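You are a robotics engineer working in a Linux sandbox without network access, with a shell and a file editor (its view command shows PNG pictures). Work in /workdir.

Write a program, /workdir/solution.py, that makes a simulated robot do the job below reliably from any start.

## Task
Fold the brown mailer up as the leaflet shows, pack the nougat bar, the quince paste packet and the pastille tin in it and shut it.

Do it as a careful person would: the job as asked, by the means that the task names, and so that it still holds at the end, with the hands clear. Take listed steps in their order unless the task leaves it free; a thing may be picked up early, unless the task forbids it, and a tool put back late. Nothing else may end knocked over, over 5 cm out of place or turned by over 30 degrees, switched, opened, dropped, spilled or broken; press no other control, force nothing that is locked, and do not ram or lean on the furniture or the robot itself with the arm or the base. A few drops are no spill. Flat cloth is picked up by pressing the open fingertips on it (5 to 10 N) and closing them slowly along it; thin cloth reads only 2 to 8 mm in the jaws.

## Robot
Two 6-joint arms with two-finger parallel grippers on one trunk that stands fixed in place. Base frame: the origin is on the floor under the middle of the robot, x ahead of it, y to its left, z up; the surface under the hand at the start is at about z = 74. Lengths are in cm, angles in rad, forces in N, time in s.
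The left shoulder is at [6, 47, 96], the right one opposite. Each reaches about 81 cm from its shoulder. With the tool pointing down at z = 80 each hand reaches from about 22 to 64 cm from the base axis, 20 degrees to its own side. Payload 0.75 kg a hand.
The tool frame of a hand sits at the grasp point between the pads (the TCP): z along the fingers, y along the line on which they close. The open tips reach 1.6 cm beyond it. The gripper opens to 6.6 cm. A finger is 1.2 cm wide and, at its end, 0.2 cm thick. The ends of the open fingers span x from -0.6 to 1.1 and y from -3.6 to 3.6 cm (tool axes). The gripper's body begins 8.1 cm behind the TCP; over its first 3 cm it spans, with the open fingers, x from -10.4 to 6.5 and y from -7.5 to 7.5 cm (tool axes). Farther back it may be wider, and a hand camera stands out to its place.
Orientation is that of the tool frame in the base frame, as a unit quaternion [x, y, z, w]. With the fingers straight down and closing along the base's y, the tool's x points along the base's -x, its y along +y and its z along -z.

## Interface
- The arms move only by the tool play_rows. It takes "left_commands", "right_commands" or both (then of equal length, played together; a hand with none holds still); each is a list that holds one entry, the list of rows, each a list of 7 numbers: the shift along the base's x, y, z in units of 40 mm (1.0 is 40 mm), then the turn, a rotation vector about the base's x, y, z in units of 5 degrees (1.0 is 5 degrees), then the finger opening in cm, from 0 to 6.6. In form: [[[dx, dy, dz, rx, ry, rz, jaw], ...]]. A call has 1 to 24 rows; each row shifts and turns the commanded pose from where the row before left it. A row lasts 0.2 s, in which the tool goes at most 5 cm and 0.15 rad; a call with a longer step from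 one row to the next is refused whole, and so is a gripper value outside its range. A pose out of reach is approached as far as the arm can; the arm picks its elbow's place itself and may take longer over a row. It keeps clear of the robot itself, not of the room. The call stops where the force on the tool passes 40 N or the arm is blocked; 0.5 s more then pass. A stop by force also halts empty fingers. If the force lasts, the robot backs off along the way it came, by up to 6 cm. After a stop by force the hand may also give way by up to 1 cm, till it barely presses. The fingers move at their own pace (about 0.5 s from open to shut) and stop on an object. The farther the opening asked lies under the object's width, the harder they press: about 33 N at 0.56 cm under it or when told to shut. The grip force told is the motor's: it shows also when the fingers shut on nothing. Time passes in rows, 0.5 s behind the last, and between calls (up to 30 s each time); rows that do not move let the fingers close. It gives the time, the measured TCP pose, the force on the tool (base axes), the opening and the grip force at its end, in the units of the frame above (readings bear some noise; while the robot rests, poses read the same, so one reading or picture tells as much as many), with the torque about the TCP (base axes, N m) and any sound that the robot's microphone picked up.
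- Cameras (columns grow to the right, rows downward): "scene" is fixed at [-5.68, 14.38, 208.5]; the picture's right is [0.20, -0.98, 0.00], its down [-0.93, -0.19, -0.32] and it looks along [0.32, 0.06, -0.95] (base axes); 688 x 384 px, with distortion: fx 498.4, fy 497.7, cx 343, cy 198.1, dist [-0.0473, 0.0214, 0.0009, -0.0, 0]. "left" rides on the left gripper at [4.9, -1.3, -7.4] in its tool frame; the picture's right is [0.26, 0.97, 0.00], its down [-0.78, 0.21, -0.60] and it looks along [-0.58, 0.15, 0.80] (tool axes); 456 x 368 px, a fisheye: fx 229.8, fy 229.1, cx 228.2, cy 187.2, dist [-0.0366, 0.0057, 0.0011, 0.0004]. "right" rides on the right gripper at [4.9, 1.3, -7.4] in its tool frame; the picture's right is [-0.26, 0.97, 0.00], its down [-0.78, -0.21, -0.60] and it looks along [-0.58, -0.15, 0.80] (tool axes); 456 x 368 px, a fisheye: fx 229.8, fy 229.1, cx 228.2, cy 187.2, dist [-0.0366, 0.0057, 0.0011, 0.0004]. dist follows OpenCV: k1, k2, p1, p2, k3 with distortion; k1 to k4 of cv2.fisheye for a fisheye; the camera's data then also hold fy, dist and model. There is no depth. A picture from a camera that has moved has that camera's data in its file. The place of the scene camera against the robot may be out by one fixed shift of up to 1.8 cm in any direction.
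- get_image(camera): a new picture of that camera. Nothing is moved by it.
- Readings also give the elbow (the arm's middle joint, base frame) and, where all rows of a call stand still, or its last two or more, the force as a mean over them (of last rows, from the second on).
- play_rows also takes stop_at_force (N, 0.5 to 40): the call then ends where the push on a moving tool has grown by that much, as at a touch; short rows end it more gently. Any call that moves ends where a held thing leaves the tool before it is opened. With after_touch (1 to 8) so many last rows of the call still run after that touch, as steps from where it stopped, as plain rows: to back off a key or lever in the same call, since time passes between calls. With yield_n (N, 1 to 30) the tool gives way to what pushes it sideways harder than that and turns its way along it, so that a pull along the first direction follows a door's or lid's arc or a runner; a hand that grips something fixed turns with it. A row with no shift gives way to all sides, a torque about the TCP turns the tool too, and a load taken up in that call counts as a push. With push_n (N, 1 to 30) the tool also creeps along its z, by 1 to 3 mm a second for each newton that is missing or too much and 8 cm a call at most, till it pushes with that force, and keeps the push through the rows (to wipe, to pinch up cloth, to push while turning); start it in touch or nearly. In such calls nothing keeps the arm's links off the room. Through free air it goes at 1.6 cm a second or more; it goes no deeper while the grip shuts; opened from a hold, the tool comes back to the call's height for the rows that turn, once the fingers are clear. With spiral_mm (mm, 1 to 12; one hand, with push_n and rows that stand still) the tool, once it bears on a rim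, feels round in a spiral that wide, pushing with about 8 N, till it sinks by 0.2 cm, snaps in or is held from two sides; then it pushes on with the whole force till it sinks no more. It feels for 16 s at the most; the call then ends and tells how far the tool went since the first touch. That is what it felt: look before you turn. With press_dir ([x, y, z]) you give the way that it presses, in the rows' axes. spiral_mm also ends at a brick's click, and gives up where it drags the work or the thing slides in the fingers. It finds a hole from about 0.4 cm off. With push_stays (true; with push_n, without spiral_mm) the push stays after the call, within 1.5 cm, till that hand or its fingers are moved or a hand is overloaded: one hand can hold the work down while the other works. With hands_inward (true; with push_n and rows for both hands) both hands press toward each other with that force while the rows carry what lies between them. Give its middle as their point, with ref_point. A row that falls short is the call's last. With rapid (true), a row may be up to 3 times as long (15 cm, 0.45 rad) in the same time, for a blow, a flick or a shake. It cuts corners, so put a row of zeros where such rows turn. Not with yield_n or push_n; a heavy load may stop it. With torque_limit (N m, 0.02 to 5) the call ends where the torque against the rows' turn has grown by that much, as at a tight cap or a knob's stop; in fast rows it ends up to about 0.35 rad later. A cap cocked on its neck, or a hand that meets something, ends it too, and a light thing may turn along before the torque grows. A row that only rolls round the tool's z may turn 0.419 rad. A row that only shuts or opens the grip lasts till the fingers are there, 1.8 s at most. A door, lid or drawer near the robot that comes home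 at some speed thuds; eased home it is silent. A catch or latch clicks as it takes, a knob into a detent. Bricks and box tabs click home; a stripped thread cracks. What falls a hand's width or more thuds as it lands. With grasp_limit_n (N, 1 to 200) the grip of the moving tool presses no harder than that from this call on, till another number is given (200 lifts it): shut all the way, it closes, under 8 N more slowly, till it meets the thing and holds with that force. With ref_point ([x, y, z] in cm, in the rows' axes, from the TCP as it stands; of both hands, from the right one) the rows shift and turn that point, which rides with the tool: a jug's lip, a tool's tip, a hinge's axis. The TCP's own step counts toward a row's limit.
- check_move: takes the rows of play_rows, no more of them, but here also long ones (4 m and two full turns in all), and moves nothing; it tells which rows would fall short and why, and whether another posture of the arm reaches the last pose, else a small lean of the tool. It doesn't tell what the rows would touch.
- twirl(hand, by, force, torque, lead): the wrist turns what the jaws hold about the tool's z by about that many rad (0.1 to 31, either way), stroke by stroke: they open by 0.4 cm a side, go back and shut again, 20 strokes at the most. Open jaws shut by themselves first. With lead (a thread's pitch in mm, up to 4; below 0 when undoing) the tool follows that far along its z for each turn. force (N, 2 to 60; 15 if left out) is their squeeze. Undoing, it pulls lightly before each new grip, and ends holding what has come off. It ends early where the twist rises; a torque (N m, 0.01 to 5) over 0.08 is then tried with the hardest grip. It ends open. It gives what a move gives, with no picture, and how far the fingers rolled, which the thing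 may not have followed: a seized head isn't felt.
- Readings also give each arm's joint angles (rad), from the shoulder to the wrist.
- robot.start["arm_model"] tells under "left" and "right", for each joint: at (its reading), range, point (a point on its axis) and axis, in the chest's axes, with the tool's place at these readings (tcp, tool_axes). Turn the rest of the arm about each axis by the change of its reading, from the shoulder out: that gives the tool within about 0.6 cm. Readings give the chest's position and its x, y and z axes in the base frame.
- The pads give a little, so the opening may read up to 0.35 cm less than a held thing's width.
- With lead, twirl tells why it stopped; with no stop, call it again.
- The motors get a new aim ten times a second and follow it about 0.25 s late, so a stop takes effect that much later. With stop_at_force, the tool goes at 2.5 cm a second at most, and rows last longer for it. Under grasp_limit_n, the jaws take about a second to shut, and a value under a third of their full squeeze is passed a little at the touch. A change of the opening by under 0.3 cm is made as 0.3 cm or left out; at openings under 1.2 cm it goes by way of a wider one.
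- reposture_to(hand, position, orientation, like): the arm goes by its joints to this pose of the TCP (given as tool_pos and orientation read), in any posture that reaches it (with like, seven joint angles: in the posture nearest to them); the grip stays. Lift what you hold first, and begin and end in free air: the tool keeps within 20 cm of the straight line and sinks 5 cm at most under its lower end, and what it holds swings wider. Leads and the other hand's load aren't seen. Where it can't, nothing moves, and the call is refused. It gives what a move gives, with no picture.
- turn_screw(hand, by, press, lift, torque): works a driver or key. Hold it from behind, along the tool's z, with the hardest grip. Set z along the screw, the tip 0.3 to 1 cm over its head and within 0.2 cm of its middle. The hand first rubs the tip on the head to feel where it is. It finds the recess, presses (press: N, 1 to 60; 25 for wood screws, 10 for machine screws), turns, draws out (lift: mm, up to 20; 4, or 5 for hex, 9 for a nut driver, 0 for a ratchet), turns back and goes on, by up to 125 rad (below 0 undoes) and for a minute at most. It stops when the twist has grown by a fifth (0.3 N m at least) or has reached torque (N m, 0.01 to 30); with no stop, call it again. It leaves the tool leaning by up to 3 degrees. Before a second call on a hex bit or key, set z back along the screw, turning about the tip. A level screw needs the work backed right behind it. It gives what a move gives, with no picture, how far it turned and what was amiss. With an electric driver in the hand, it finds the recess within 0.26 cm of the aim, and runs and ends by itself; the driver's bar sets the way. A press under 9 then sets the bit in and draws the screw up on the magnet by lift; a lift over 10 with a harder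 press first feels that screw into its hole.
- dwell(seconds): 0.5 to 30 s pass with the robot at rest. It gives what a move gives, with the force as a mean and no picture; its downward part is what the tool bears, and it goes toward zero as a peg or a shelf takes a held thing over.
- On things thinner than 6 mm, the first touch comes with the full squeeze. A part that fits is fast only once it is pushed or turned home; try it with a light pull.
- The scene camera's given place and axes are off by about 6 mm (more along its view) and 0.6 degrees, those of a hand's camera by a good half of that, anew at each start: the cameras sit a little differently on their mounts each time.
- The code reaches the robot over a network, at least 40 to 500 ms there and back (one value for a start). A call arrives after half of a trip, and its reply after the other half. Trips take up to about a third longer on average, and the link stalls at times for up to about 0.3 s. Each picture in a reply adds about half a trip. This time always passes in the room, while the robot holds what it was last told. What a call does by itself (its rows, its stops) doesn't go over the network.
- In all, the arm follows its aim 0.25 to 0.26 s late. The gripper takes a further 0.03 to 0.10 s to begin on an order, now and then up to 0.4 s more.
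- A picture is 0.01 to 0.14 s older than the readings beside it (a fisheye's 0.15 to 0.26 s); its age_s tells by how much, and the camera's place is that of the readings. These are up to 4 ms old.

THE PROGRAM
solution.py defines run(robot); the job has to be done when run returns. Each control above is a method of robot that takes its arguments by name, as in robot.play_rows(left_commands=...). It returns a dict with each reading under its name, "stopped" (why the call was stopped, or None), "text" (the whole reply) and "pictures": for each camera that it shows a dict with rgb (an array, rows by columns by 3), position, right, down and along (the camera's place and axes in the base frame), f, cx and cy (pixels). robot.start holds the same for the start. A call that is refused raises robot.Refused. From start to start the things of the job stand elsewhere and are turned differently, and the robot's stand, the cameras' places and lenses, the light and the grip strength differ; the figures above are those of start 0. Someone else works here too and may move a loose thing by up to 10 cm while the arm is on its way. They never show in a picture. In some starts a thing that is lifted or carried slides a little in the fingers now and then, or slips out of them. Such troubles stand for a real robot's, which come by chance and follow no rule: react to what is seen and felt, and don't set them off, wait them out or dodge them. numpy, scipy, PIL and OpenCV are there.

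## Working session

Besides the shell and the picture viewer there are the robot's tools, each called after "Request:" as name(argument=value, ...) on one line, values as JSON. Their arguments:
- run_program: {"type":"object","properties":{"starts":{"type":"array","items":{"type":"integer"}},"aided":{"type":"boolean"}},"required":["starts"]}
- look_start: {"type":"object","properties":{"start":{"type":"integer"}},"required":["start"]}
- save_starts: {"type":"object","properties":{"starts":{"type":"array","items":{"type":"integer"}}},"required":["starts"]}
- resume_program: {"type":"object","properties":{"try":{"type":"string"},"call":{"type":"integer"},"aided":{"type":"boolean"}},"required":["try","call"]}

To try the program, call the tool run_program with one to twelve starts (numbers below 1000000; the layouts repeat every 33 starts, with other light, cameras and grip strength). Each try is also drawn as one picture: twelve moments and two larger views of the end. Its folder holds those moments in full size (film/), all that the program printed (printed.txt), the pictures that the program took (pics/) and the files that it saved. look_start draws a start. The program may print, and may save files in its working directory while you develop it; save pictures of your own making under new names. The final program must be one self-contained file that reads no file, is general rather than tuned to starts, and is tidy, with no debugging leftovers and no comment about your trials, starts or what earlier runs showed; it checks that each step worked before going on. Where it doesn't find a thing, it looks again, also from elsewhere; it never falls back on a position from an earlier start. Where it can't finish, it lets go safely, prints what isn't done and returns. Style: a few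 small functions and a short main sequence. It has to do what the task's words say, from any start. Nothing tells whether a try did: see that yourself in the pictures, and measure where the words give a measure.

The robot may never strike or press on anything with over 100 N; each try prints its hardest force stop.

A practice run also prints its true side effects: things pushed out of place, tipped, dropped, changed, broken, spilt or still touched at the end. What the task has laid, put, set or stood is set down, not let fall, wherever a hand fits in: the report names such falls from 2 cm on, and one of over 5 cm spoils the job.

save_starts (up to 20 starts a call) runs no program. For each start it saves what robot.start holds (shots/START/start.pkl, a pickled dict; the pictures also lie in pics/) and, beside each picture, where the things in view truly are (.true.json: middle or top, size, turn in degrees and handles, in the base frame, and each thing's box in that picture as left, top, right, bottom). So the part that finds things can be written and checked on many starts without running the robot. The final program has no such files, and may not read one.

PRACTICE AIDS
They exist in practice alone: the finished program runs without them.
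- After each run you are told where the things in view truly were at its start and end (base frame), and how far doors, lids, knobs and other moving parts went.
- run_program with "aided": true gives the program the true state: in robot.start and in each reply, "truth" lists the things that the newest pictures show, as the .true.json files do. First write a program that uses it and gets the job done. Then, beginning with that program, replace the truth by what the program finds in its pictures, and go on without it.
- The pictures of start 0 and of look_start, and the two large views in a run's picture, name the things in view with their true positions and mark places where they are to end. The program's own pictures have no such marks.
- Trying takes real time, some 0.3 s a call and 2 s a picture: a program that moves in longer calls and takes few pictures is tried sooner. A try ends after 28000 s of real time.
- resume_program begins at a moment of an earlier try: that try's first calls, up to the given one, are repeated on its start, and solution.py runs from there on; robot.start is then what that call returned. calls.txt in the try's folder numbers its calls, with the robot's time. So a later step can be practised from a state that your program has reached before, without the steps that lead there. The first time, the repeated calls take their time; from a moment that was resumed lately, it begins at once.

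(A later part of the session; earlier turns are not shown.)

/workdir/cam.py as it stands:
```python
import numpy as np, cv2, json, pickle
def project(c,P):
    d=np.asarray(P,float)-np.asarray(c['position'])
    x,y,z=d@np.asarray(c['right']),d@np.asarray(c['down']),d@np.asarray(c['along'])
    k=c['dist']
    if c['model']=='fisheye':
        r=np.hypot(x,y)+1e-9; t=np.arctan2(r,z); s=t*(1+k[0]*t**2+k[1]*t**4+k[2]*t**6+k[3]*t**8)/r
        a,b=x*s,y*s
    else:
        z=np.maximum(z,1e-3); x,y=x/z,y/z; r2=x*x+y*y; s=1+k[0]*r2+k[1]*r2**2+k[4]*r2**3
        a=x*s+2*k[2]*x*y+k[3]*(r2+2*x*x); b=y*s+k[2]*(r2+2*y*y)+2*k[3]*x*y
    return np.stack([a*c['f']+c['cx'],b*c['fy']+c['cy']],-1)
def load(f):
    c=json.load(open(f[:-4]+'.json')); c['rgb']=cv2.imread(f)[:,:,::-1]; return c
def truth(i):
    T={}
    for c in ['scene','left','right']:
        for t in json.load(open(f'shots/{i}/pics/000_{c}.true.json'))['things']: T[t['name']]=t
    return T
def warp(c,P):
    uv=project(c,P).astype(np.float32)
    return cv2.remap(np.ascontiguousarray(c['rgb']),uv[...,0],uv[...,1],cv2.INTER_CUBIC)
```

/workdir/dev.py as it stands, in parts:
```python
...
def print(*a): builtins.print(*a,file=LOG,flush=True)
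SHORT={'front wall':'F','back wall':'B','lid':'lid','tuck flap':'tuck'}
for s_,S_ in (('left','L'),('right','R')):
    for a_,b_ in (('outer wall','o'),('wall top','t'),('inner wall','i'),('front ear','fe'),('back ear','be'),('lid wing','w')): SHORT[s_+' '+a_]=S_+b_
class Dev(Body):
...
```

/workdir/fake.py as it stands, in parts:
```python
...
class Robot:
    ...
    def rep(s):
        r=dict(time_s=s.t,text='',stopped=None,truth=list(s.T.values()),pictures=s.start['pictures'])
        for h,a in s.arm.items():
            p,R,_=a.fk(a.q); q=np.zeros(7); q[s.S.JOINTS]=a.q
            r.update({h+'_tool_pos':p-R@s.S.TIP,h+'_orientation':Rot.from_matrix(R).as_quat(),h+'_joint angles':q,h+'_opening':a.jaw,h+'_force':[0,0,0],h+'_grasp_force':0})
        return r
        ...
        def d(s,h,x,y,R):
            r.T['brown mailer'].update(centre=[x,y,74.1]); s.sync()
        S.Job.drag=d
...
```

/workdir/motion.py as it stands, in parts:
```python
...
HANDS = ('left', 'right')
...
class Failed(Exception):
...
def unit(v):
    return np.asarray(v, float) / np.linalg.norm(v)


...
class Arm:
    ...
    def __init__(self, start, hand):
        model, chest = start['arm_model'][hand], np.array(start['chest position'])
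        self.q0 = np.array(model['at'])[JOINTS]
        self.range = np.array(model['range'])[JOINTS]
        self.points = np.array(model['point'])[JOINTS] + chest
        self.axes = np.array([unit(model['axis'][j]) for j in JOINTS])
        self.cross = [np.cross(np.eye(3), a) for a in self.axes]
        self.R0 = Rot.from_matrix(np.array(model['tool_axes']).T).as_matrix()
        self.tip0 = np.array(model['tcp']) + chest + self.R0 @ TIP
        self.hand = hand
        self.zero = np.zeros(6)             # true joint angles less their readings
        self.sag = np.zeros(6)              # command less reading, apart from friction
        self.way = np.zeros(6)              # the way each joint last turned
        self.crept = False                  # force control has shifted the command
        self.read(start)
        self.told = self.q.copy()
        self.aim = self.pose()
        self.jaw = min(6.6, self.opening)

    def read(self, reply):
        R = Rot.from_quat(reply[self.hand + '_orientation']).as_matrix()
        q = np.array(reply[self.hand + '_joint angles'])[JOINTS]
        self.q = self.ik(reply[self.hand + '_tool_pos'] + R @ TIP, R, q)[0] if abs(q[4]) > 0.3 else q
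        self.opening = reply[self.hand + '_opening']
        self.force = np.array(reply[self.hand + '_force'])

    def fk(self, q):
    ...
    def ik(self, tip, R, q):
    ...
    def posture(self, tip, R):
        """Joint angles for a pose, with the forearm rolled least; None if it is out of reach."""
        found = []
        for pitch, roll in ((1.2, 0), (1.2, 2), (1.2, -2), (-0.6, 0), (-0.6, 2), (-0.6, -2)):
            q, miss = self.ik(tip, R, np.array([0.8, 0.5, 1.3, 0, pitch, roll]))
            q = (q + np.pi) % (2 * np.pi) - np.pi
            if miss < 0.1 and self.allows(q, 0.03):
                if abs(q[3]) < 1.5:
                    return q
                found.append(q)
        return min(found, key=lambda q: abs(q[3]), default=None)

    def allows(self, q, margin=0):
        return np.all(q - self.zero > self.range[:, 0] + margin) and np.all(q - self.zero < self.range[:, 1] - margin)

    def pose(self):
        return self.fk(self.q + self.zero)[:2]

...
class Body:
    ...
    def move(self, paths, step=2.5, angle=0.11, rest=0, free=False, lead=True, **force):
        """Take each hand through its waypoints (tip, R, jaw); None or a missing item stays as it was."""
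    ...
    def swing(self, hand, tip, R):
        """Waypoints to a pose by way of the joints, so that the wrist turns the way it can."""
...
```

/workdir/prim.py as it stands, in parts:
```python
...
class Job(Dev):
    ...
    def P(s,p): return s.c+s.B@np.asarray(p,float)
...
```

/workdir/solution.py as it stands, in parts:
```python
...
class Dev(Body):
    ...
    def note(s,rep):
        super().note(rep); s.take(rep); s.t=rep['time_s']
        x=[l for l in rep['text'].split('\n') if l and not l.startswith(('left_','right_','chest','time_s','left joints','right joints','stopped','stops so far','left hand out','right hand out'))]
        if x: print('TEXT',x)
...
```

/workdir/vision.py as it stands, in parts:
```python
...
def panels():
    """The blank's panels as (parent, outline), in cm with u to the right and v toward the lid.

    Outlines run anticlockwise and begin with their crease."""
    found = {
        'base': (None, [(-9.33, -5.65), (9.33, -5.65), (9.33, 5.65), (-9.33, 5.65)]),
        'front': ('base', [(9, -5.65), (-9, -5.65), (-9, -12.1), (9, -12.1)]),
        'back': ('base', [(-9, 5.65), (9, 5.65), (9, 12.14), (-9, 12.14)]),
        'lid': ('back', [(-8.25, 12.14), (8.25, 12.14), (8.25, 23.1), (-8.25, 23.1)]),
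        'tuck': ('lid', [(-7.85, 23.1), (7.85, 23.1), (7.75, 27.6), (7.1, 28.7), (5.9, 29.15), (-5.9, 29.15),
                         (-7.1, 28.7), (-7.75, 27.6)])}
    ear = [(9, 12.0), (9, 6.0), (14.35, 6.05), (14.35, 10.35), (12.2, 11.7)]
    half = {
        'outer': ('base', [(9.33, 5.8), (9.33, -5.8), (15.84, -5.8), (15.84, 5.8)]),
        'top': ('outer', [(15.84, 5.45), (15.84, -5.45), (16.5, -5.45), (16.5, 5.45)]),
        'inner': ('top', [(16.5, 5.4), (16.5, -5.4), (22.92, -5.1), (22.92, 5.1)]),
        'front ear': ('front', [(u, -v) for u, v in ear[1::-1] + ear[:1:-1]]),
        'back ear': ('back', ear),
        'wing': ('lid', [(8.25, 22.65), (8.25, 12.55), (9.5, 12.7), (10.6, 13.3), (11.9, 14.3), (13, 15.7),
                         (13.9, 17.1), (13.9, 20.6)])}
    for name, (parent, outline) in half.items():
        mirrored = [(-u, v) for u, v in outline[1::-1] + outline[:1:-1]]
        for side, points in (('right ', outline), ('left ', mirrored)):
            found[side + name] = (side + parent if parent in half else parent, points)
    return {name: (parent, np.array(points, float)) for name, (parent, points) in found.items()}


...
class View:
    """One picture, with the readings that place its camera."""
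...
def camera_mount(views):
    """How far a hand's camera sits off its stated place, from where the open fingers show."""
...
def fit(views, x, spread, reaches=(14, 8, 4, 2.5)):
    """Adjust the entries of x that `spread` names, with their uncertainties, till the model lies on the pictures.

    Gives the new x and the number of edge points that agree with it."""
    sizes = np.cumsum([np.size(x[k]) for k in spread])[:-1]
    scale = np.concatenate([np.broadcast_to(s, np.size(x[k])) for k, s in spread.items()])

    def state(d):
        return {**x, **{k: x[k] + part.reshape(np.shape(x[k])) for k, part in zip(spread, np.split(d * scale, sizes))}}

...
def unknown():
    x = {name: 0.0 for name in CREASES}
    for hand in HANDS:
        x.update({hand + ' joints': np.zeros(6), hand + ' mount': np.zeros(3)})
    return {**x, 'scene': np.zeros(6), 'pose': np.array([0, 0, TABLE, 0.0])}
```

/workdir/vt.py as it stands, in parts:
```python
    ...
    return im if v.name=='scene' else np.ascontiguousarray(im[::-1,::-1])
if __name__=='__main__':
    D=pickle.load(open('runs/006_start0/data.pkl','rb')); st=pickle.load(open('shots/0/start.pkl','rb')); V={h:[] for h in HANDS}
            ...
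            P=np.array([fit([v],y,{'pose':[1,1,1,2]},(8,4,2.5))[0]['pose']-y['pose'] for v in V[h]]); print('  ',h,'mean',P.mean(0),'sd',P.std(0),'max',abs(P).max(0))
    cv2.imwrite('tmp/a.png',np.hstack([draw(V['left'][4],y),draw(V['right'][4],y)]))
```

```bash
cd /workdir && cat > sim.py <<'E'
"""My own MuJoCo stand-in for the robot and the mailer (guessed physics), to debug paths before a real try."""
import os; os.environ['OPENBLAS_NUM_THREADS']='1'; os.environ['OMP_NUM_THREADS']='1'
import pickle,sys,copy,time,numpy as np,mujoco,cv2
from scipy.spatial.transform import Rotation as Rot
from cam import truth
G={}; exec(open('/workdir/motion.py').read(),G); exec(open('/workdir/vision.py').read(),G)
Arm,PANELS,CREASES,TIP,JOINTS,turn,frame=(G[k] for k in 'Arm PANELS CREASES TIP JOINTS turn frame'.split())
KP=np.array([400,330,300,100,100,50.]); FR=KP*G['SLACK']; HANDS=('left','right')
GOODS={'nougat bar':(.06,'.75 .62 .12'),'quince paste packet':(.05,'.9 .4 .16'),'pastille tin':(.05,'.36 .24 .6')}
PAR=dict(k=0.004,keep=0.5,fric=5,rho=0.045,top=178,mu=0.45,muf=1.0,neg=-3)
f=lambda a,s=1:' '.join(f'{v*s:.6g}' for v in np.ravel(a))
quat=lambda R:f(np.roll(Rot.from_matrix(R).as_quat(),1))
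def xml(start,T,par):
    A='';B='';ACT='';EQ=''
    for sg in(-1,1):
        A+=f'<mesh name="fin{sg}" vertex="{f([(x,sg*y,z) for z,xs,ys in((1.6,(-.15,.95),(0,.15)),(-3.4,(-1.8,1.9),(.4,2.5)),(-5,(-2.3,2.9),(.5,2.9)),(-8.1,(-3.2,2.5),(.8,3.6))) for x in xs for y in ys],.01)}"/>'
    for h in HANDS:
        a=Arm(start,h); s=''; tcp=a.tip0-a.R0@TIP; prev=np.zeros(3); col='contype="2" conaffinity="1" rgba=".2 .2 .21 1" mass="0" margin="0"'
        for j in range(6):
            s+=f'<body pos="{f(a.points[j]-prev,.01)}" gravcomp="1"><inertial pos="0 0 0" mass=".4" diaginertia=".002 .002 .002"/><joint name="{h}{j}" axis="{f(a.axes[j])}" ref="{a.q0[j]}" armature="{KP[j]*6e-4}" damping="{KP[j]*.1}" frictionloss="{FR[j]}" solreffriction=".004 1" solimpfriction=".999 .9999 .001"/>'; prev=a.points[j]
            if j in(1,3,4): s+=f'<geom name="{h} link{j}" type="capsule" size=".03" fromto="{f(a.points[j-(j==3)]-prev,.01)} {f(a.points[j+1]-prev,.01)}" {col}/>'
            ACT+=f'<position name="{h}{j}" joint="{h}{j}" kp="{KP[j]}"/>'
        s+=f'<body name="{h}" pos="{f(tcp-prev,.01)}" quat="{quat(a.R0)}" gravcomp="1"><geom name="{h} rail" type="box" size=".02 .074 .014" pos="-.008 0 -.095" {col}/><geom name="{h} motor" type="box" size=".028 .03 .03" pos="0 0 -.125" {col}/><geom name="{h} d405" type="box" size=".04 .022 .016" pos="-.064 0 -.098" {col}/><geom name="{h} eye" type="box" size=".017 .02 .014" pos=".048 {.013*(1 if h=="right" else -1)} -.095" {col} group="3"/>'
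        for sg in(-1,1):
            s+=f'<body gravcomp="1"><inertial pos="0 0 0" mass=".05" diaginertia="1e-4 1e-4 1e-4"/><joint name="{h}f{sg}" type="slide" axis="0 {sg} 0" armature=".5" damping="150" range="-.001 .034"/><geom name="{h} finger{sg}" type="mesh" mesh="fin{sg}" {col} friction="{par["muf"]}" condim="4"/></body>'
        EQ+=f'<joint joint1="{h}f1" joint2="{h}f-1" solref=".003 1" solimp=".99 .999 .001"/>'; ACT+=f'<position name="{h}f" joint="{h}f1" kp="23000" forcerange="-66 66"/>'
        B+=s+'</body>'*7
    def panel(n,origin):
        nonlocal A
        p,o=PANELS[n]; here=np.array([*o[0],.135]) if p else np.zeros(3); area=cv2.contourArea(o.astype(np.float32)); L=np.linalg.norm(o[1]-o[0]); K=par['k']*L*57.3/100
        attr=f'name="{n}" mass="{area*par["rho"]/1000}" rgba=".68 .56 .39 1" friction="{par["mu"]}" contype="1" conaffinity="1"'
        if len(o)==4 and 'inner' not in n or n=='tuck': g=f'<geom type="box" pos="{f(np.r_[(o.max(0)+o.min(0))/2,.135]-here,.01)}" size="{f(np.r_[(o.max(0)-o.min(0))/2,.135],.01)}" {attr} {"group=%r"%"3" if n=="tuck" else ""}/>'
        else: g=f'<geom type="mesh" mesh="{n}" {attr}/>'
        A+=f'<mesh name="{n}" vertex="{f([np.r_[q,w]-here for q in o for w in(0,.27)],.01)}"/>'
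        if n=='tuck': g+='<geom type="mesh" mesh="tuck" contype="0" conaffinity="0" mass="0" rgba=".68 .56 .39 1"/>'
        kids=''.join(panel(c,here) for c in PANELS if PANELS[c][0]==n)
        if not p: return g+kids
        hi=100 if n.endswith((' top',' inner')) else par['top']
        return f'<body name="{n}" pos="{f(here-origin,.01)}"><joint name="{n}" axis="{f([*(o[1]-o[0]),0])}" stiffness="{K}" damping="{K*.03}" armature="4e-6" frictionloss="{K*np.radians(par["fric"])}" solreffriction=".004 1" solimpfriction=".9999 .9999 .001" range="{f(np.radians([par["neg"],hi]))}" solreflimit=".004 1" solimplimit=".99 .999 .001"/>{g}{kids}</body>'
    m=T['brown mailer']; B+=f'<body name="base" pos="{f([*m["centre"][:2],74],.01)}" quat="{quat(turn([0,0,1],m["yaw"]))}"><freejoint name="base"/>{panel("base",None)}</body>'
    for s,sg in(('left',-1),('right',1)): EQ+=f'<connect name="{s} tab" site1="{s} a" site2="{s} b" active="false" solref=".02 1"/>'; B=B.replace(f'<joint name="{s} inner"',f'<site name="{s} a" pos="{sg*.0642} {-sg*.054} 0"/><joint name="{s} inner"').replace('<freejoint name="base"/>',f'<freejoint name="base"/><site name="{s} b" pos="{sg*.0867} 0 .00225"/>')
    for n,(ms,c) in GOODS.items():
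        t=T[n]; B+=f'<body name="{n}" pos="{f(t["centre"],.01)}" quat="{quat(turn([0,0,1],t["yaw"]))}"><freejoint name="{n}"/><geom name="{n}" type="box" size="{f(t["size"],.005)}" mass="{ms}" rgba="{c} 1" friction=".5" contype="1" conaffinity="1"/></body>'
    return f'''<mujoco><compiler angle="radian"/><option timestep=".001" integrator="implicitfast" cone="elliptic" impratio="10"/><default><geom solref=".003 1" solimp=".98 .999 .001" friction=".3"/></default><asset>{A}</asset><worldbody>
    <geom name="table" type="plane" size="2 2 .1" pos="0 0 .74" rgba=".58 .58 .6 1" contype="1" conaffinity="1"/><geom name="platform" type="box" size=".2 .6 .03" pos="-.04 0 .803" rgba=".18 .18 .19 1" contype="0" conaffinity="0"/>{B}</worldbody><equality>{EQ}</equality><actuator>{ACT}</actuator></mujoco>'''
RAYS={}
def rays(c):
    key=(c['model'],c['f'],c['cx'])
    if key not in RAYS:
        H,W=c['rgb'].shape[:2]; u,v=np.meshgrid(np.arange(W),np.arange(H)); K=np.array([[c['f'],0,c['cx']],[0,c['fy'],c['cy']],[0,0,1]])
        if c['model']=='fisheye':
            a,b=(u-c['cx'])/c['f'],(v-c['cy'])/c['fy']; r=np.hypot(a,b)+1e-9; t=r.copy(); k=c['dist']
            for _ in range(8): t=r/np.polyval([k[3],k[2],k[1],k[0],1],t*t)
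            RAYS[key]=np.dstack([a/r*np.sin(t),b/r*np.sin(t),np.cos(t)]),r<1.0
        else:
            p=cv2.undistortPoints(np.dstack([u,v]).reshape(-1,1,2).astype(float),K,np.array(c['dist'])).reshape(H,W,2); RAYS[key]=np.dstack([p,0*u+1]),u>=0
    return RAYS[key]
class Robot:
    class Refused(Exception): pass
    def __init__(s,i,par={},pose=None,seed=0,pics=True):
        st=pickle.load(open(f'/workdir/shots/{i%33}/start.pkl','rb')); T=truth(i%33); s.par={**PAR,**par}; s.rng=r=np.random.default_rng(i+seed)
        for n in GOODS: T.setdefault(n,dict(truth(0)[n],centre=[60,-20,74.8]))
        if pose:
            T['brown mailer'].update(centre=[pose[0],pose[1],74.1],yaw=pose[2])
            for n,c in zip(GOODS,((30,52),(28,-45),(42,50))): T[n].update(centre=[*c,74.8])
        s.m=m=mujoco.MjModel.from_xml_string(xml(st,T,s.par)); s.d=d=mujoco.MjData(m); s.arm={h:Arm(st,h) for h in HANDS}; s.st=st; s.pics=pics
        s.qi={h:[m.joint(f'{h}{j}').qposadr[0] for j in range(6)] for h in HANDS}; s.ci=np.array([m.joint(n).qposadr[0] for n in CREASES]); s.top=np.zeros(len(CREASES))
        s.zero={h:r.normal(size=6)*np.radians([.4,.2,.3,.6,1.5,.8]) for h in HANDS}; s.mount={h:r.normal(size=3)*[.3,.22,.4] for h in HANDS}; s.scene=r.normal(size=6)*[.7,.7,.7,.006,.006,.006]
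        s.cmd={};s.qc={};s.jaw={};s.cam={};s.stay={h:None for h in HANDS}; s.film=[]; s.warned=set(); s.n=0; s.hard=0
        for h,a in s.arm.items():
            s.qc[h]=a.q.copy(); p,R,_=a.fk(a.q); s.cmd[h]=(p-R@TIP,R); s.jaw[h]=6.6; d.qpos[s.qi[h]]=a.q+s.zero[h]
            for sg in(-1,1): d.joint(f'{h}f{sg}').qpos=.033
            c=st['pictures'][h]; s.cam[h]=(c['position']-s.cmd[h][0])@R,R.T@np.array([c[k] for k in('right','down','along')]).T
        s.run(.3); s.start={**st,**s.rep(),'pictures':{c:s.picture(c) for c in('left','right','scene')}}
    def q(s,h): return s.d.qpos[s.qi[h]]-s.zero[h]
    def force(s,h,real=False):
        p,R,J=s.arm[h].fk(s.q(h)); J=J.copy(); J[:3]=(J[:3]+np.cross(J[3:].T,-R@TIP).T)/100
        tau=-KP*(s.qc[h]-s.q(h))
        if real: tau=np.sign(tau)*np.maximum(abs(tau)-FR*1.05,0)
        return np.linalg.solve(J@J.T+np.diag([0,0,0,1,1,1])*1e-3+1e-6*np.eye(6),J@tau)[:3]
    def run(s,t):
        m,d=s.m,s.d
        for _ in range(round(t/.02)):
            for h in HANDS:
                i=m.actuator(f'{h}0').id; goal=s.qc[h]+s.zero[h]; d.ctrl[i:i+6]=goal if d.time==0 else d.ctrl[i:i+6]+(goal-d.ctrl[i:i+6])*.17
                j=(s.jaw[h]-.56*(s.jaw[h]<.05))/200; d.ctrl[i+6]=j if d.time==0 else d.ctrl[i+6]+np.clip(j-d.ctrl[i+6],-.0014,.0014)
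                if s.jaw[h]<.05 and d.joint(f'{h}f1').qpos[0]<.0002: d.ctrl[i+6]=0
            mujoco.mj_step(m,d,20); s.top=np.maximum(s.top,d.qpos[s.ci]); m.qpos_spring[s.ci]=s.par['keep']*s.top
            for side in HANDS:
                e=m.equality(side+' tab').id
                if not d.eq_active[e] and np.linalg.norm(d.site(side+' a').xpos-d.site(side+' b').xpos)<.003: d.eq_active[e]=1; s.sound+=' a click'
        for c in d.contact:
            a,b=sorted([m.geom(c.geom1).name,m.geom(c.geom2).name],key=lambda n:not n.endswith(('rail','motor','d405','eye','link1','link3','link4')))
            if a.endswith(('rail','motor','d405','eye','link1','link3','link4')) and c.dist<0: s.warn(f'{a} touches {b}')
    sound=''
    def warn(s,w):
        if (w,s.n//3) not in s.warned: s.warned.add((w,s.n//3)); print(f'   !! call {s.n}: {w}')
    def clear(s):
        m=s.m; P=lambda h:[m.geom(f'{h} {n}').id for n in('rail','motor','d405','eye','finger1','finger-1','link3','link4')]
        for A,B,w in((P('left'),P('right'),'hands'),(P('left')+P('right'),[m.geom('platform').id],'platform')):
            x=min(mujoco.mj_geomDistance(m,s.d,a,b,.03,None) for a in A for b in B)
            if x<.02: s.warn(f'{w} near')
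    def aim(s,h,p,R):
        a=s.arm[h]; q,miss=a.ik(p+R@TIP,R,s.qc[h])
        if miss>.1 or not a.allows(q): s.warn(f'{h} out of reach {q.round(2)}'); return False
        if abs(q-s.qc[h]).max()>.25: s.warn(f'{h} fast joints {q.round(2)}')
        s.qc[h]=q; s.cmd[h]=(p,R); return True
    def play_rows(s,left_commands=None,right_commands=None,push_n=None,press_dir=None,push_stays=False,**kw):
        rows={h:r[0] for h,r in zip(HANDS,(left_commands,right_commands)) if r}; s.n+=1; s.sound=''; stopped=None; text=''
        for h in rows: s.stay[h]=None
        for k in range(len(next(iter(rows.values())))):
            for half in range(2):
                for h,r in rows.items():
                    row=np.array(r[k]); p,R=s.cmd[h]; p=p+row[:3]*2; s.jaw[h]=row[6]; assert np.linalg.norm(row[:3])<=1.2501 and np.linalg.norm(row[3:6])*5<=8.6
                    if push_n:
                        w=np.array(press_dir if press_dir is not None else R[:,2],float); w/=np.linalg.norm(w); p=p+w*np.clip((push_n+s.force(h,True)@w)*.02,-.25,.25)
                    if not s.aim(h,p,Rot.from_rotvec(np.radians(row[3:6])*2.5).as_matrix()@R): text='out of reach'
                s.run(.1)
            s.clear(); F=max(np.linalg.norm(s.force(h)) for h in rows); s.hard=max(s.hard,F)
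            if F>40: stopped=f'force in row {k}'; s.warn(stopped)
            if stopped or text:
                for h in (HANDS if stopped else rows): s.qc[h]=s.q(h); p,R,_=s.arm[h].fk(s.qc[h]); s.cmd[h]=(p-R@TIP,R)
                break
        s.run(.8); return s.rep(stopped,text+s.sound)
    def dwell(s,seconds): s.run(seconds); return s.rep()
    def truth(s):
        d=s.d; out=[]
        for n,name in [('base','brown mailer')]+[(n,n) for n in GOODS]:
            b=d.body(n); R=b.xmat.reshape(3,3); out.append(dict(name=name,centre=[round(float(v),1) for v in b.xpos*100+R[:,2]*.135*(n=='base')],yaw=np.degrees(np.arctan2(R[1,0],R[0,0])),tilt=np.degrees(np.arccos(min(1,R[2,2])))))
        for n in CREASES:
            name={'front':'front wall','back':'back wall','tuck':'tuck flap'}.get(n,n).replace('outer','outer wall').replace(' top',' wall top').replace('inner','inner wall').replace('wing','lid wing')
            out.append(dict(name='brown mailer '+name,now=float(np.degrees(d.joint(n).qpos[0]))))
        return out
    def rep(s,stopped=None,text=''):
        r=dict(time_s=round(s.d.time,1),text=text,stopped=stopped,truth=s.truth(),pictures={})
        for h,a in s.arm.items():
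            p,R,_=a.fk(s.q(h)); q=np.zeros(7); q[JOINTS]=s.q(h); o=s.d.joint(f'{h}f1').qpos[0]*200
            r.update({h+'_tool_pos':p-R@TIP,h+'_orientation':Rot.from_matrix(R).as_quat(),h+'_joint angles':q.round(3),h+'_opening':round(max(0,o),2),h+'_force':s.force(h),h+'_grasp_force':min(33,max(0,(o-s.jaw[h])*59))})
        return r
    def render(s,eye,D,groups=(1,1,1,0,0,0)):
        H,W=D.shape[:2]; n=H*W; g=np.zeros(n,np.int32); dist=np.zeros(n); nm=np.zeros(3*n)
        mujoco.mj_multiRay(s.m,s.d,np.array(eye)/100,np.ascontiguousarray(D).ravel(),np.array(groups,np.uint8),True,-1,g,dist,nm,n,5.)
        nm=nm.reshape(n,3); L=np.array([.35,-.45,.82]); shade=.62+.2*nm[:,2]+.28*np.maximum(nm@L,0)
        return (np.where(g[:,None]<0,.7,s.m.geom_rgba[g,:3]*shade[:,None])*255).reshape(H,W,3)
    def picture(s,name):
        c=dict(s.st['pictures'][name]); D,ok=rays(c)
        if name=='scene': eye=np.array(c['position'])+s.scene[:3]; A=Rot.from_rotvec(s.scene[3:]).as_matrix()@np.array([c[k] for k in('right','down','along')]).T
        else:
            p,R,_=s.arm[name].fk(s.q(name)); c['position']=p-R@TIP+R@s.cam[name][0]; c['right'],c['down'],c['along']=(R@s.cam[name][1]).T
            b=s.d.body(name); R=b.xmat.reshape(3,3); eye=b.xpos*100+R@(s.cam[name][0]+s.mount[name]+[0,0,.0]); A=R@s.cam[name][1]
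        c['rgb']=(s.render(eye,D@A.T)*ok[...,None]+s.rng.normal(size=D.shape)*2).clip(0,255).astype(np.uint8); return c
    def get_image(s,camera): s.n+=1; s.run(.2); return {**s.rep(),'pictures':{camera:s.picture(camera)}}
    def snap(s,tag,eye=(38,-34,30),at=(5,0,6),zoom=1.0):
        b=s.d.body('base'); R=b.xmat.reshape(3,3); B=turn([0,0,1],np.degrees(np.arctan2(R[1,0],R[0,0]))); z=B@(np.array(at)-eye); z=z/np.linalg.norm(z); x=np.cross(z,[0,0,1]); x/=np.linalg.norm(x)
        u,v=np.meshgrid(np.linspace(-.4,.4,300)/zoom,np.linspace(-.32,.32,240)/zoom); im=s.render(b.xpos*100+B@eye,z+u[...,None]*x+v[...,None]*np.cross(z,x),(1,1,1,1,0,0))
        im=im.clip(0,255).astype(np.uint8); im[cv2.Canny(im,12,30)>0]//=2; im=np.ascontiguousarray(im[:,:,::-1]); cv2.putText(im,tag[:34],(3,12),0,.42,(0,0,160),1); s.film.append(im)
    def save(s,path,cols=5):
        F=s.film+[s.film[0]*0]*(-len(s.film)%cols); cv2.imwrite(path,np.vstack([np.hstack(F[k:k+cols]) for k in range(0,len(F),cols)]))
if __name__=='__main__':
    t=time.time(); r=Robot(0,pose=(35,0,-90)); print(time.time()-t); t=time.time(); r.run(5); print(time.time()-t); r.snap('a'); print(time.time()-t)
    cv2.imwrite('tmp/a.png',np.hstack([r.start['pictures']['right']['rgb'][:,:,::-1],r.start['pictures']['scene']['rgb'][:368,:,::-1],cv2.resize(r.film[0],(460,368))])); print(r.truth()[:6])
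E
python sim.py
```

```text
0.5723011493682861
0.6711695194244385
0.7228918075561523
[{'name': 'brown mailer', 'centre': [35.0, -0.0, 74.1], 'yaw': np.float64(-89.9999999340013), 'tilt': np.float64(0.0)}, {'name': 'nougat bar', 'centre': [30.0, 52.0, 74.8], 'yaw': np.float64(-154.99995663263022), 'tilt': np.float64(0.0)}, {'name': 'quince paste packet', 'centre': [28.0, -45.0, 74.8], 'yaw': np.float64(-14.999976088189964), 'tilt': np.float64(8.537736462515939e-07)}, {'name': 'pastille tin', 'centre': [42.0, 50.0, 74.8], 'yaw': np.float64(-2.999995441036261), 'tilt': np.float64(0.0)}, {'name': 'brown mailer front wall', 'now': -1.1826429996660539e-07}, {'name': 'brown mailer back wall', 'now': 1.1268504094681013e-06}]
```

View /workdir/tmp/a.png

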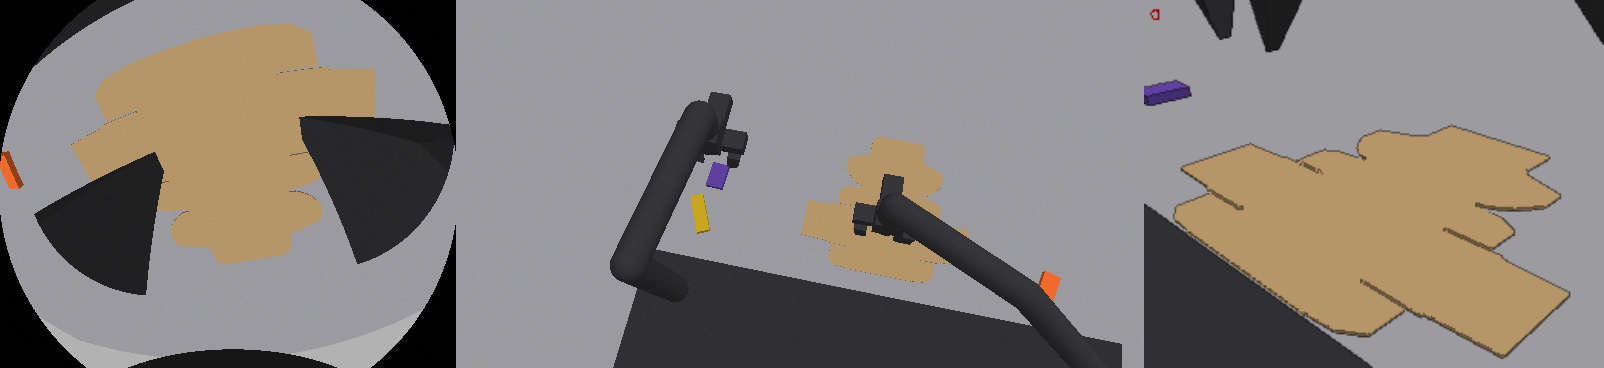

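```bash
cd /workdir
cat > hands.py <<'E'
SIDE = {'left': -1, 'right': 1}
OTHER = {'left': 'right', 'right': 'left'}


def tool(lean, tilt, eye=-Y):
    """Tool axes: the fingers lean `tilt` degrees off the vertical toward `lean`, the camera is on the side `eye`."""
    z = unit([*lean, 0]) * np.sin(np.radians(tilt)) - Z * np.cos(np.radians(tilt))
    return frame(z, np.cross(z, eye))


def polar(r, deg):
    return r * np.array([np.cos(np.radians(deg)), np.sin(np.radians(deg))])


def finger(point, R, jaw, side):
    """The waypoint that puts the tip of the finger toward `side` on a point."""
    return np.asarray(point, float) - R[:, 1] * np.sign(R[:, 1] @ side) * jaw / 2, R, jaw


class Hands(Body):
    """Moves in the mailer's frame. Points are given for the right hand, and mirrored for the left."""

    def __init__(self, robot):
        super().__init__(robot)
        self.x = unknown()
        for hand, arm in self.arm.items():
            self.x[hand + ' mount'] = camera_mount([View(hand, robot.start['pictures'][hand], arm)])

    def axes(self, hand):
        return turn(Z, self.x['pose'][3]) * [SIDE[hand], 1, 1]

    def at(self, hand):
        return (self.arm[hand].pose()[0] - self.x['pose'][:3]) @ self.axes(hand)

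    def aim(self, hand):
        return (self.arm[hand].aim[0] - self.x['pose'][:3]) @ self.axes(hand)

    def placed(self, hand, path):
        B, out = self.axes(hand), []
        for p, R, jaw in (tuple(w) + (None,) * (3 - len(w)) for w in path):
            out.append((None if p is None else self.x['pose'][:3] + B @ p,
                        None if R is None else B @ R * [1, SIDE[hand], 1], jaw))
        return out

    def go(self, hand, *path, **how):
        if 'press_dir' in how:
            how['press_dir'] = [float(v) for v in self.axes(hand) @ how['press_dir']]
        return self.move({hand: self.placed(hand, path)}, **how)

    def fly(self, hand, first, *path):
        """A quick move through free air."""
        tip, R, jaw = self.placed(hand, [first])[0]
        way = [(*w, jaw) for w in self.swing(hand, tip, R)] + self.placed(hand, path)
        return self.move({hand: way}, step=4, angle=0.14, free=True)

    def view(self, camera):
        reply = self.robot.get_image(camera=camera)
        self.note(reply)
        return View(camera, reply['pictures'][camera], self.arm.get(camera))

    def look(self, cameras, creases={}, shift=0.7):
        views = [self.view(c) for c in cameras]
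        self.x, support = fit(views, self.x, {'pose': [shift, shift, 0.1, 3 * shift], **creases})
        return support

    def calibrate(self):
        """Find the joints' offsets from pictures of the flat blank."""
        views = []
        for point, R in (((13, -3, 12), tool((-1, 0), 5)), ((17, 6, 7), tool((-1, 0), 40)),
                         ((14, 0, 10), tool((-1, 0.5), 15, (1, 0, 0)))):
            self.move({h: [(*w, 6.6) for w in self.swing(h, *self.placed(h, [(point, R)])[0][:2])] for h in HANDS},
                      step=4, angle=0.14, rest=1, free=True)
            views += [self.view(h) for h in HANDS]
        for hand in HANDS:
            self.x[hand + ' mount'] = camera_mount([v for v in views if v.name == hand])
        self.x, support = fit(views, self.x, {'pose': [1, 1, 0.001, 2], 'left joints': 0.03, 'right joints': 0.03},
                              (30, 20, 12, 6, 3, 2.5))
        for hand, arm in self.arm.items():
            arm.zero = self.x[hand + ' joints']
            arm.aim = arm.pose()
        return support

    def hold(self, hand, u, v, R, force=20):
        """Press the card on the table with the fingertips, and keep it so."""
        self.fly(hand, ((u, v, 9), R, 0))
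        self.go(hand, ((u, v, 0.7),), free=True, rest=1)
        self.go(hand, (None,), rest=5, push_n=force, press_dir=-Z, push_stays=True)

    def up(self, hand, by=(0, 0, 9)):
        start = self.aim(hand)
        self.go(hand, (start + 3 * unit(by),), step=0.7, free=True)
        self.go(hand, (np.r_[start[:2], self.aim(hand)[2] - 3 * unit(by)[2]] + by,), free=True)
E
cat > dev.py <<'E'
import builtins, pickle
np.set_printoptions(suppress=True,precision=2,linewidth=200)
LOG=open('log.txt','w')
def print(*a):
    builtins.print(*a,file=LOG,flush=True)
    if globals().get('ECHO'): builtins.print(*a)
SHORT={'front':'F','back':'B','lid':'lid','tuck':'tuck'}
for s_,S_ in (('left','L'),('right','R')):
    for a_,b_ in (('outer','o'),('top','t'),('inner','i'),('front ear','fe'),('back ear','be'),('wing','w')): SHORT[s_+' '+a_]=S_+b_
def crease_name(n): return n[13:].replace('wall top','top').replace(' wall','').replace(' flap','').replace('lid wing','wing')
def devify(Base):
  class Dev(Base):
    def __init__(s,robot):
        s.truth={}; s.fresh=set(); s.t=0; s.shots=[]; s.take(robot.start); super().__init__(robot)
    def take(s,rep):
        s.fresh=set()
        for t in rep.get('truth',[]) or []: s.truth[t['name']]=t; s.fresh.add(t['name'])
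    def note(s,rep):
        super().note(rep); s.take(rep); s.t=rep['time_s']
        x=[l for l in rep['text'].split('\n') if l and not l.startswith(('left_','right_','chest','time_s','left joints','right joints','stopped','stops so far','left hand out','right hand out','scene','picture'))]
        if x: print('TEXT',x)
    def ang(s): return {crease_name(n):t['now'] for n,t in s.truth.items() if 'now' in t}
    def pose(s): m=s.truth['brown mailer']; return np.array([*m['centre'][:2],74,m['yaw']])
    def cheat(s): s.x.update(s.ang())
    def view(s,c):
        v=super().view(c)
        if not hasattr(s.robot,'snap'):
            s.shots.append(dict(cam=c,pic={**v.data,'rgb':cv2.imencode('.png',np.asarray(v.data['rgb']))[1]},q=getattr(v,'q',None),opening=getattr(v,'opening',None),x=dict(s.x),ang=s.ang(),fresh={crease_name(n) for n in s.fresh},truth=dict(s.truth),t=s.t,tag=getattr(s,'tag','')))
        return v
    def dump(s): pickle.dump(dict(model={k:s.robot.start.get(k) for k in s.robot.start if k not in('pictures','truth')},shots=s.shots),open('views.pkl','wb'))
    def state(s):
        m=s.truth.get('brown mailer')
        if not m: return ''
        d=(s.x['pose']-s.pose())[[0,1,3]]
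        return f"box{d.round(1)}{'t%.0f'%m['tilt'] if m['tilt']>.5 else ''} "+' '.join(f"{SHORT[crease_name(n)]}={t['now']:.0f}{'' if n in s.fresh else '?'}" for n,t in s.truth.items() if 'now' in t and abs(t['now'])>1.5)
    def show(s,tag,h,snap=True,**kw):
        a=s.arm[h]; s.tag=tag
        print(tag,h[0],s.at(h).round(1),'e',(s.at(h)-s.aim(h)).round(1),'F',(a.force@s.axes(h)).round(),s.state())
        if snap and hasattr(s.robot,'snap'): s.robot.snap(tag,**kw)
  return Dev
E
cat > exp.py <<'E'
class Job(devify(Hands)):
    def see(s,*cams):
        s.view(cams[0]) if 0 else None
        s.cheat(); n=s.look(cams); print('  look',n,s.x['pose'])
    def scoop(s,h,u0,u1,v,name,n=0):
        L=u1-u0; tilt,mode=((40,'force'),(40,'pos'),(25,'force'),(55,'force'))[n]; R=tool((-1,0),tilt); jaw=5 if tilt<50 else 6.6
        W=lambda r,z:finger((u0+r,v,z),R,jaw,X)
        s.fly(h,W(L+1.5,6),W(L+1.2,1.5)); s.see(h)
        s.go(h,W(L+1,-0.3),step=0.6,rest=1); s.show('down',h,False); z0=s.at(h)[2]-W(0,0)[0][2]
        if mode=='force':
            s.go(h,W(L-0.3,-0.1),step=0.4); s.go(h,(None,),rest=4,push_n=6,press_dir=-X); s.show('in',h,False)
            for a0,a1 in ((0,15),(15,32),(32,50)):
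                s.go(h,*[W(*(polar(L-0.3,a)+[0,0.8*(a>0)])) for a in np.linspace(a0,a1,4)[1:]],step=0.2,push_n=6,press_dir=-X); s.show(f'scoop {a1}',h,a1==50)
        else:
            s.go(h,W(L-1.0,-0.1),step=0.3,rest=1); s.show('in',h,False)
            for a0,a1 in ((0,15),(15,32),(32,55)):
                s.go(h,*[W(*(polar(L-1.0,a)+[0,0.8*(a>0)])) for a in np.linspace(a0,a1,4)[1:]],step=0.2); s.show(f'scoop {a1}',h,a1==55)
        s.go(h,W(L+1.5,5.5),step=0.8,free=True); s.go(h,W(L+2,3),free=True); s.view(h); s.show('off',h,False)
        if s.ang()[name]>12: return
        if n==3: raise Failed('scoop')
        s.scoop(h,u0,u1,v,name,n+1)
    def under(s,h,w,to):
        """w=+1 back, -1 front"""
        R=tool((-1,0),50); W=lambda u,r,a,z=0:finger((u,w*(5.65+r*np.cos(np.radians(a))),r*np.sin(np.radians(a))+z),R,6.6,X)
        s.go(h,W(15.8,3.6,0,1.5),W(15.3,3.6,0,0.3),free=True); s.go(h,W(11.5,3.8,0,0.3),W(9.8,4.2,0,0.35),step=0.6); s.show('under',h)
        s.go(h,W(9.8,4.6,25),step=0.4); s.show('lift',h); s.go(h,W(7.3,4.6,28),step=0.6); s.show('in',h,False)
        s.go(h,*[W(7.3,4.6,a) for a in np.linspace(28,to,6)],step=0.6); s.show('raised',h)
        s.go(h,*[W(7.3,4.6,a) for a in np.linspace(to,20,6)],W(16,4.6,20),step=1.2); s.view(h); s.show('rest',h)
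    def over(s,h,w,tops,a0):
        def W(a,u=7.3):
            lean=np.interp(a,(30,90,130,180),(0.2,0.3,0.2,0)) if w>0 else 0.25
            R=tool((-1,-w*lean),np.interp(a,(30,60,100,140,170),(48,52,52,40,30)) if w>0 else np.interp(a,(30,60,100),(45,35,28)))
            p=polar(4.6,a)+polar(0.5,a-90); return ((u,w*(5.65+p[0]),p[1]+0.135),R,0)
        p,R,_=W(a0,16.5); s.fly(h,(np.add(p,(1,0,5)),R,0),W(a0,16.5)); s.go(h,W(a0),step=1); s.show('behind',h)
        for to in tops:
            s.go(h,*[W(a) for a in np.linspace(a0,to,12)],step=0.8,angle=0.06,rest=1); s.show(f'to {to}',h)
            if to==tops[-1]: s.view(OTHER[h])
            a0=max(25,to/2-25); s.go(h,*[W(a) for a in np.linspace(to,a0,12)],step=0.8,angle=0.06,rest=2); s.show('rest',h,to==tops[-1])
        s.go(h,W(a0,17),step=1.5,free=True); s.up(h,(2,0,6)); s.view(h); s.view(OTHER[h]); s.show('out',h,False)
def walls(b):
    h='right'
    b.hold('left',7,0,tool((-1,0.5),30,Y)); b.show('hold','left',False)
    b.scoop(h,9,14.35,8.3,'right back ear'); b.under(h,1,72)
    b.up('left'); b.hold('left',18,0,tool((-1,0.2),25)); b.see(h,'left')
    b.over(h,1,(120,145,172),25)
    b.scoop(h,9,14.35,-8.3,'right front ear'); b.under(h,-1,72); b.over(h,-1,(150,176),28)
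def run(robot):
    b=Job(robot); b.x['pose']=b.pose()
    try:
        print('calib',b.calibrate(),b.x['pose'],np.degrees(b.x['left joints']),np.degrees(b.x['right joints']))
        walls(b)
    except Failed as e: print('FAILED',e)
    finally: print('time',b.t); b.dump()
E
cat > loc.py <<'E'
"""python loc.py START [x,y,yaw|-] [par=val ...]: build solution.py and run it on my stand-in"""
import sim,sys,time,os,traceback
PARTS=open('parts').read().split(); src='\n\n'.join(open(p).read() for p in PARTS); open('build.py','w').write(src)
a=sys.argv[1:]; pose=eval(a[1]) if len(a)>1 and a[1]!='-' else None; par={k:eval(v) for k,v in(x.split('=') for x in a[2:])}
r=sim.Robot(int(a[0]),par,pose); os.chdir('tmp'); G={'ECHO':par.get('echo',1),'PAR':par}; t=time.time()
try: exec(compile(src,'/workdir/build.py','exec'),G); G['run'](r)
except Exception: traceback.print_exc()
print('real',round(time.time()-t),'calls',r.n,'hardest',round(r.hard))
if r.film: r.film=r.film[par.get('f0',0):][:30]; r.save(par.get('out','a')+'.png',6)
E
echo motion.py vision.py hands.py dev.py exp.py > parts; python loc.py 0 35,0,-90
```

```text
   !! call 1: force in row 0
STOP force in row 0
   !! call 4: force in row 0
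STOP force in row 0
   !! call 7: force in row 0
STOP force in row 0
calib 995 [ 34.96   0.07  74.   -89.85] [ 0.    0.24 -0.13  0.01 -0.43  0.25] [ 0.64  0.31 -0.31 -0.74 -0.94 -0.01]
   !! call 10: force in row 1
STOP force in row 1
   !! call 11: force in row 0
STOP force in row 0
hold l [38.1  1.8 25.7] e [ 0.   0.  -1.8] F [-3. -6. 11.] box[-0.   0.1  0.2] 
   !! call 13: force in row 0
STOP force in row 0
  look 226 [ 34.97   0.08  74.   -89.85]
   !! call 15: force in row 0
STOP force in row 0
down r [-2.3 -5.7 16.6] e [0. 0. 0.] F [15. -7. -5.] box[-0.   0.1  0.1] 
STOP force in row 0
   !! call 17: force in row 2
STOP force in row 2
in r [-2.3 -5.7 16.4] e [0. 0. 0.] F [-0.  0.  0.] box[-0.   0.1  0.1] 
   !! call 18: force in row 0
STOP force in row 0
scoop 15 r [-2.3 -5.6 16.4] e [0. 0. 0.] F [ 0. -0. -0.] box[-0.   0.1  0.1] 
STOP force in row 0
scoop 32 r [-2.4 -5.6 16.4] e [0. 0. 0.] F [ 0. -0. -0.] box[-0.   0.1  0.1] 
STOP force in row 0
scoop 50 r [-2.4 -5.6 16.4] e [0. 0. 0.] F [ 0. -0. -0.] box[-0.   0.1  0.1] 
   !! call 21: force in row 0
STOP force in row 0
STOP force in row 0
off r [-1.4 -4.8 15.4] e [-0. -0.  0.] F [ 29. -14.  -5.] box[-0.   0.1  0.1] 
   !! call 24: force in row 0
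STOP force in row 0
  look 224 [ 34.97   0.06  74.   -89.85]
STOP force in row 0
down r [-1.1 -4.5 14.6] e [0. 0. 0.] F [ 9. -5. -3.] box[-0.   0.1  0.2] 
   !! call 27: force in row 0
STOP force in row 0
in r [-1.  -4.4 14.5] e [0. 0. 0.] F [ 3. -1. -1.] box[-0.   0.1  0.2] 
STOP force in row 0
scoop 15 r [-1.  -4.4 14.4] e [0. 0. 0.] F [ 2. -1. -1.] box[-0.   0.1  0.2] 
STOP force in row 0
scoop 32 r [-1.  -4.4 14.3] e [0. 0. 0.] F [ 2. -1. -1.] box[-0.   0.1  0.2] 
   !! call 30: force in row 0
STOP force in row 0
scoop 55 r [-1.  -4.4 14.2] e [0. 0. 0.] F [ 2. -1. -1.] box[-0.   0.1  0.2] 
STOP force in row 0
STOP force in row 0
off r [ 0.  -3.6 13.2] e [-0. -0.  0.] F [ 22. -11.  -4.] box[-0.   0.1  0.2] 
   !! call 34: force in row 0
STOP force in row 0
  look 216 [ 34.97   0.07  74.   -89.86]
   !! call 36: force in row 0
STOP force in row 0
down r [ 0.7 -2.8 12.3] e [0. 0. 0.] F [ 3. -1. -1.] box[-0.   0.1  0.1] 
STOP force in row 0
   !! call 38: force in row 2
STOP force in row 2
in r [ 0.5 -2.6 12.4] e [0. 0. 0.] F [-0.  0.  0.] box[-0.   0.1  0.1] 
   !! call 39: force in row 10
STOP force in row 10
scoop 15 r [-0.3 -1.6 12.6] e [0. 0. 0.] F [ 0.  0. -0.] box[-0.   0.1  0.1] 
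   !! call 42: force in row 19
STOP force in row 19
scoop 32 r [-2.3  5.3  5.5] e [0. 0. 0.] F [-0.  0. -0.] box[-0.   0.1  0.1] 
   !! call 45: force in row 0
STOP force in row 0
scoop 50 r [-3.2  7.3  6.4] e [0. 0. 0.] F [-0.  0. -0.] box[-0.   0.1  0.1] 
STOP force in row 0
STOP force in row 0
off r [-1.7  7.3  5.8] e [-0.  0.  0.] F [ 20. -16.   0.] box[-0.   0.1  0.1] 
   !! call 49: force in row 0
STOP force in row 0
  look 115 [ 34.97   0.01  74.   -89.84]
   !! call 51: force in row 0
STOP force in row 0
down r [-1.2  7.1  5.3] e [0. 0. 0.] F [ 9. -7. -1.] box[-0.   0.   0.2] 
STOP force in row 0
   !! call 53: force in row 4
STOP force in row 4
in r [-1.4  7.3  5.6] e [0. 0. 0.] F [-0.  0.  0.] box[-0.   0.   0.2] 
   !! call 54: force in row 0
STOP force in row 0
scoop 15 r [-1.5  7.2  5.7] e [0. 0. 0.] F [ 0. -0. -0.] box[-0.   0.   0.2] 
STOP force in row 0
scoop 32 r [-1.5  7.2  5.7] e [0. 0. 0.] F [ 0. -0. -0.] box[-0.   0.   0.2] 
STOP force in row 0
scoop 50 r [-1.6  7.2  5.7] e [0. 0. 0.] F [ 0. -0. -0.] box[-0.   0.   0.2] 
   !! call 57: force in row 0
STOP force in row 0
STOP force in row 0
off r [-0.2  7.2  5.3] e [-0.  0.  0.] F [ 18. -16.   1.] box[-0.   0.   0.2] 
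FAILED scoop
time 75.1
real 16 calls 59 hardest 434
```

```bash
cd /workdir && python - <<'E'
s=open('sim.py').read()
s=s.replace("tau=-KP*(s.qc[h]-s.q(h))","tau=s.d.qfrc_constraint[s.qi[h]]")
open('sim.py','w').write(s)
s=open('dev.py').read()
s=s.replace("    def ang(s):","""    def move(s,*a,**k):
        ok=super().move(*a,**k); s.stops=getattr(s,'stops',0)+(not ok)
        if s.stops>3: raise Failed('too many stops')
        return ok
    def ang(s):""")
open('dev.py','w').write(s)
E
python loc.py 0 35,0,-90 | head -60
```

```text
   !! call 1: force in row 0
STOP force in row 0
   !! call 4: force in row 0
STOP force in row 0
   !! call 7: force in row 0
STOP force in row 0
calib 995 [ 34.96   0.07  74.   -89.85] [ 0.    0.24 -0.13  0.01 -0.43  0.25] [ 0.64  0.31 -0.31 -0.74 -0.94 -0.01]
   !! call 10: hands near
   !! call 12: hands near
   !! call 13: left out of reach [ 0.91  0.61  1.96  0.91  0.12 -3.07]
TEXT ['out of reach']
STOP []
FAILED too many stops
time 14.3
real 4 calls 13 hardest 59
```

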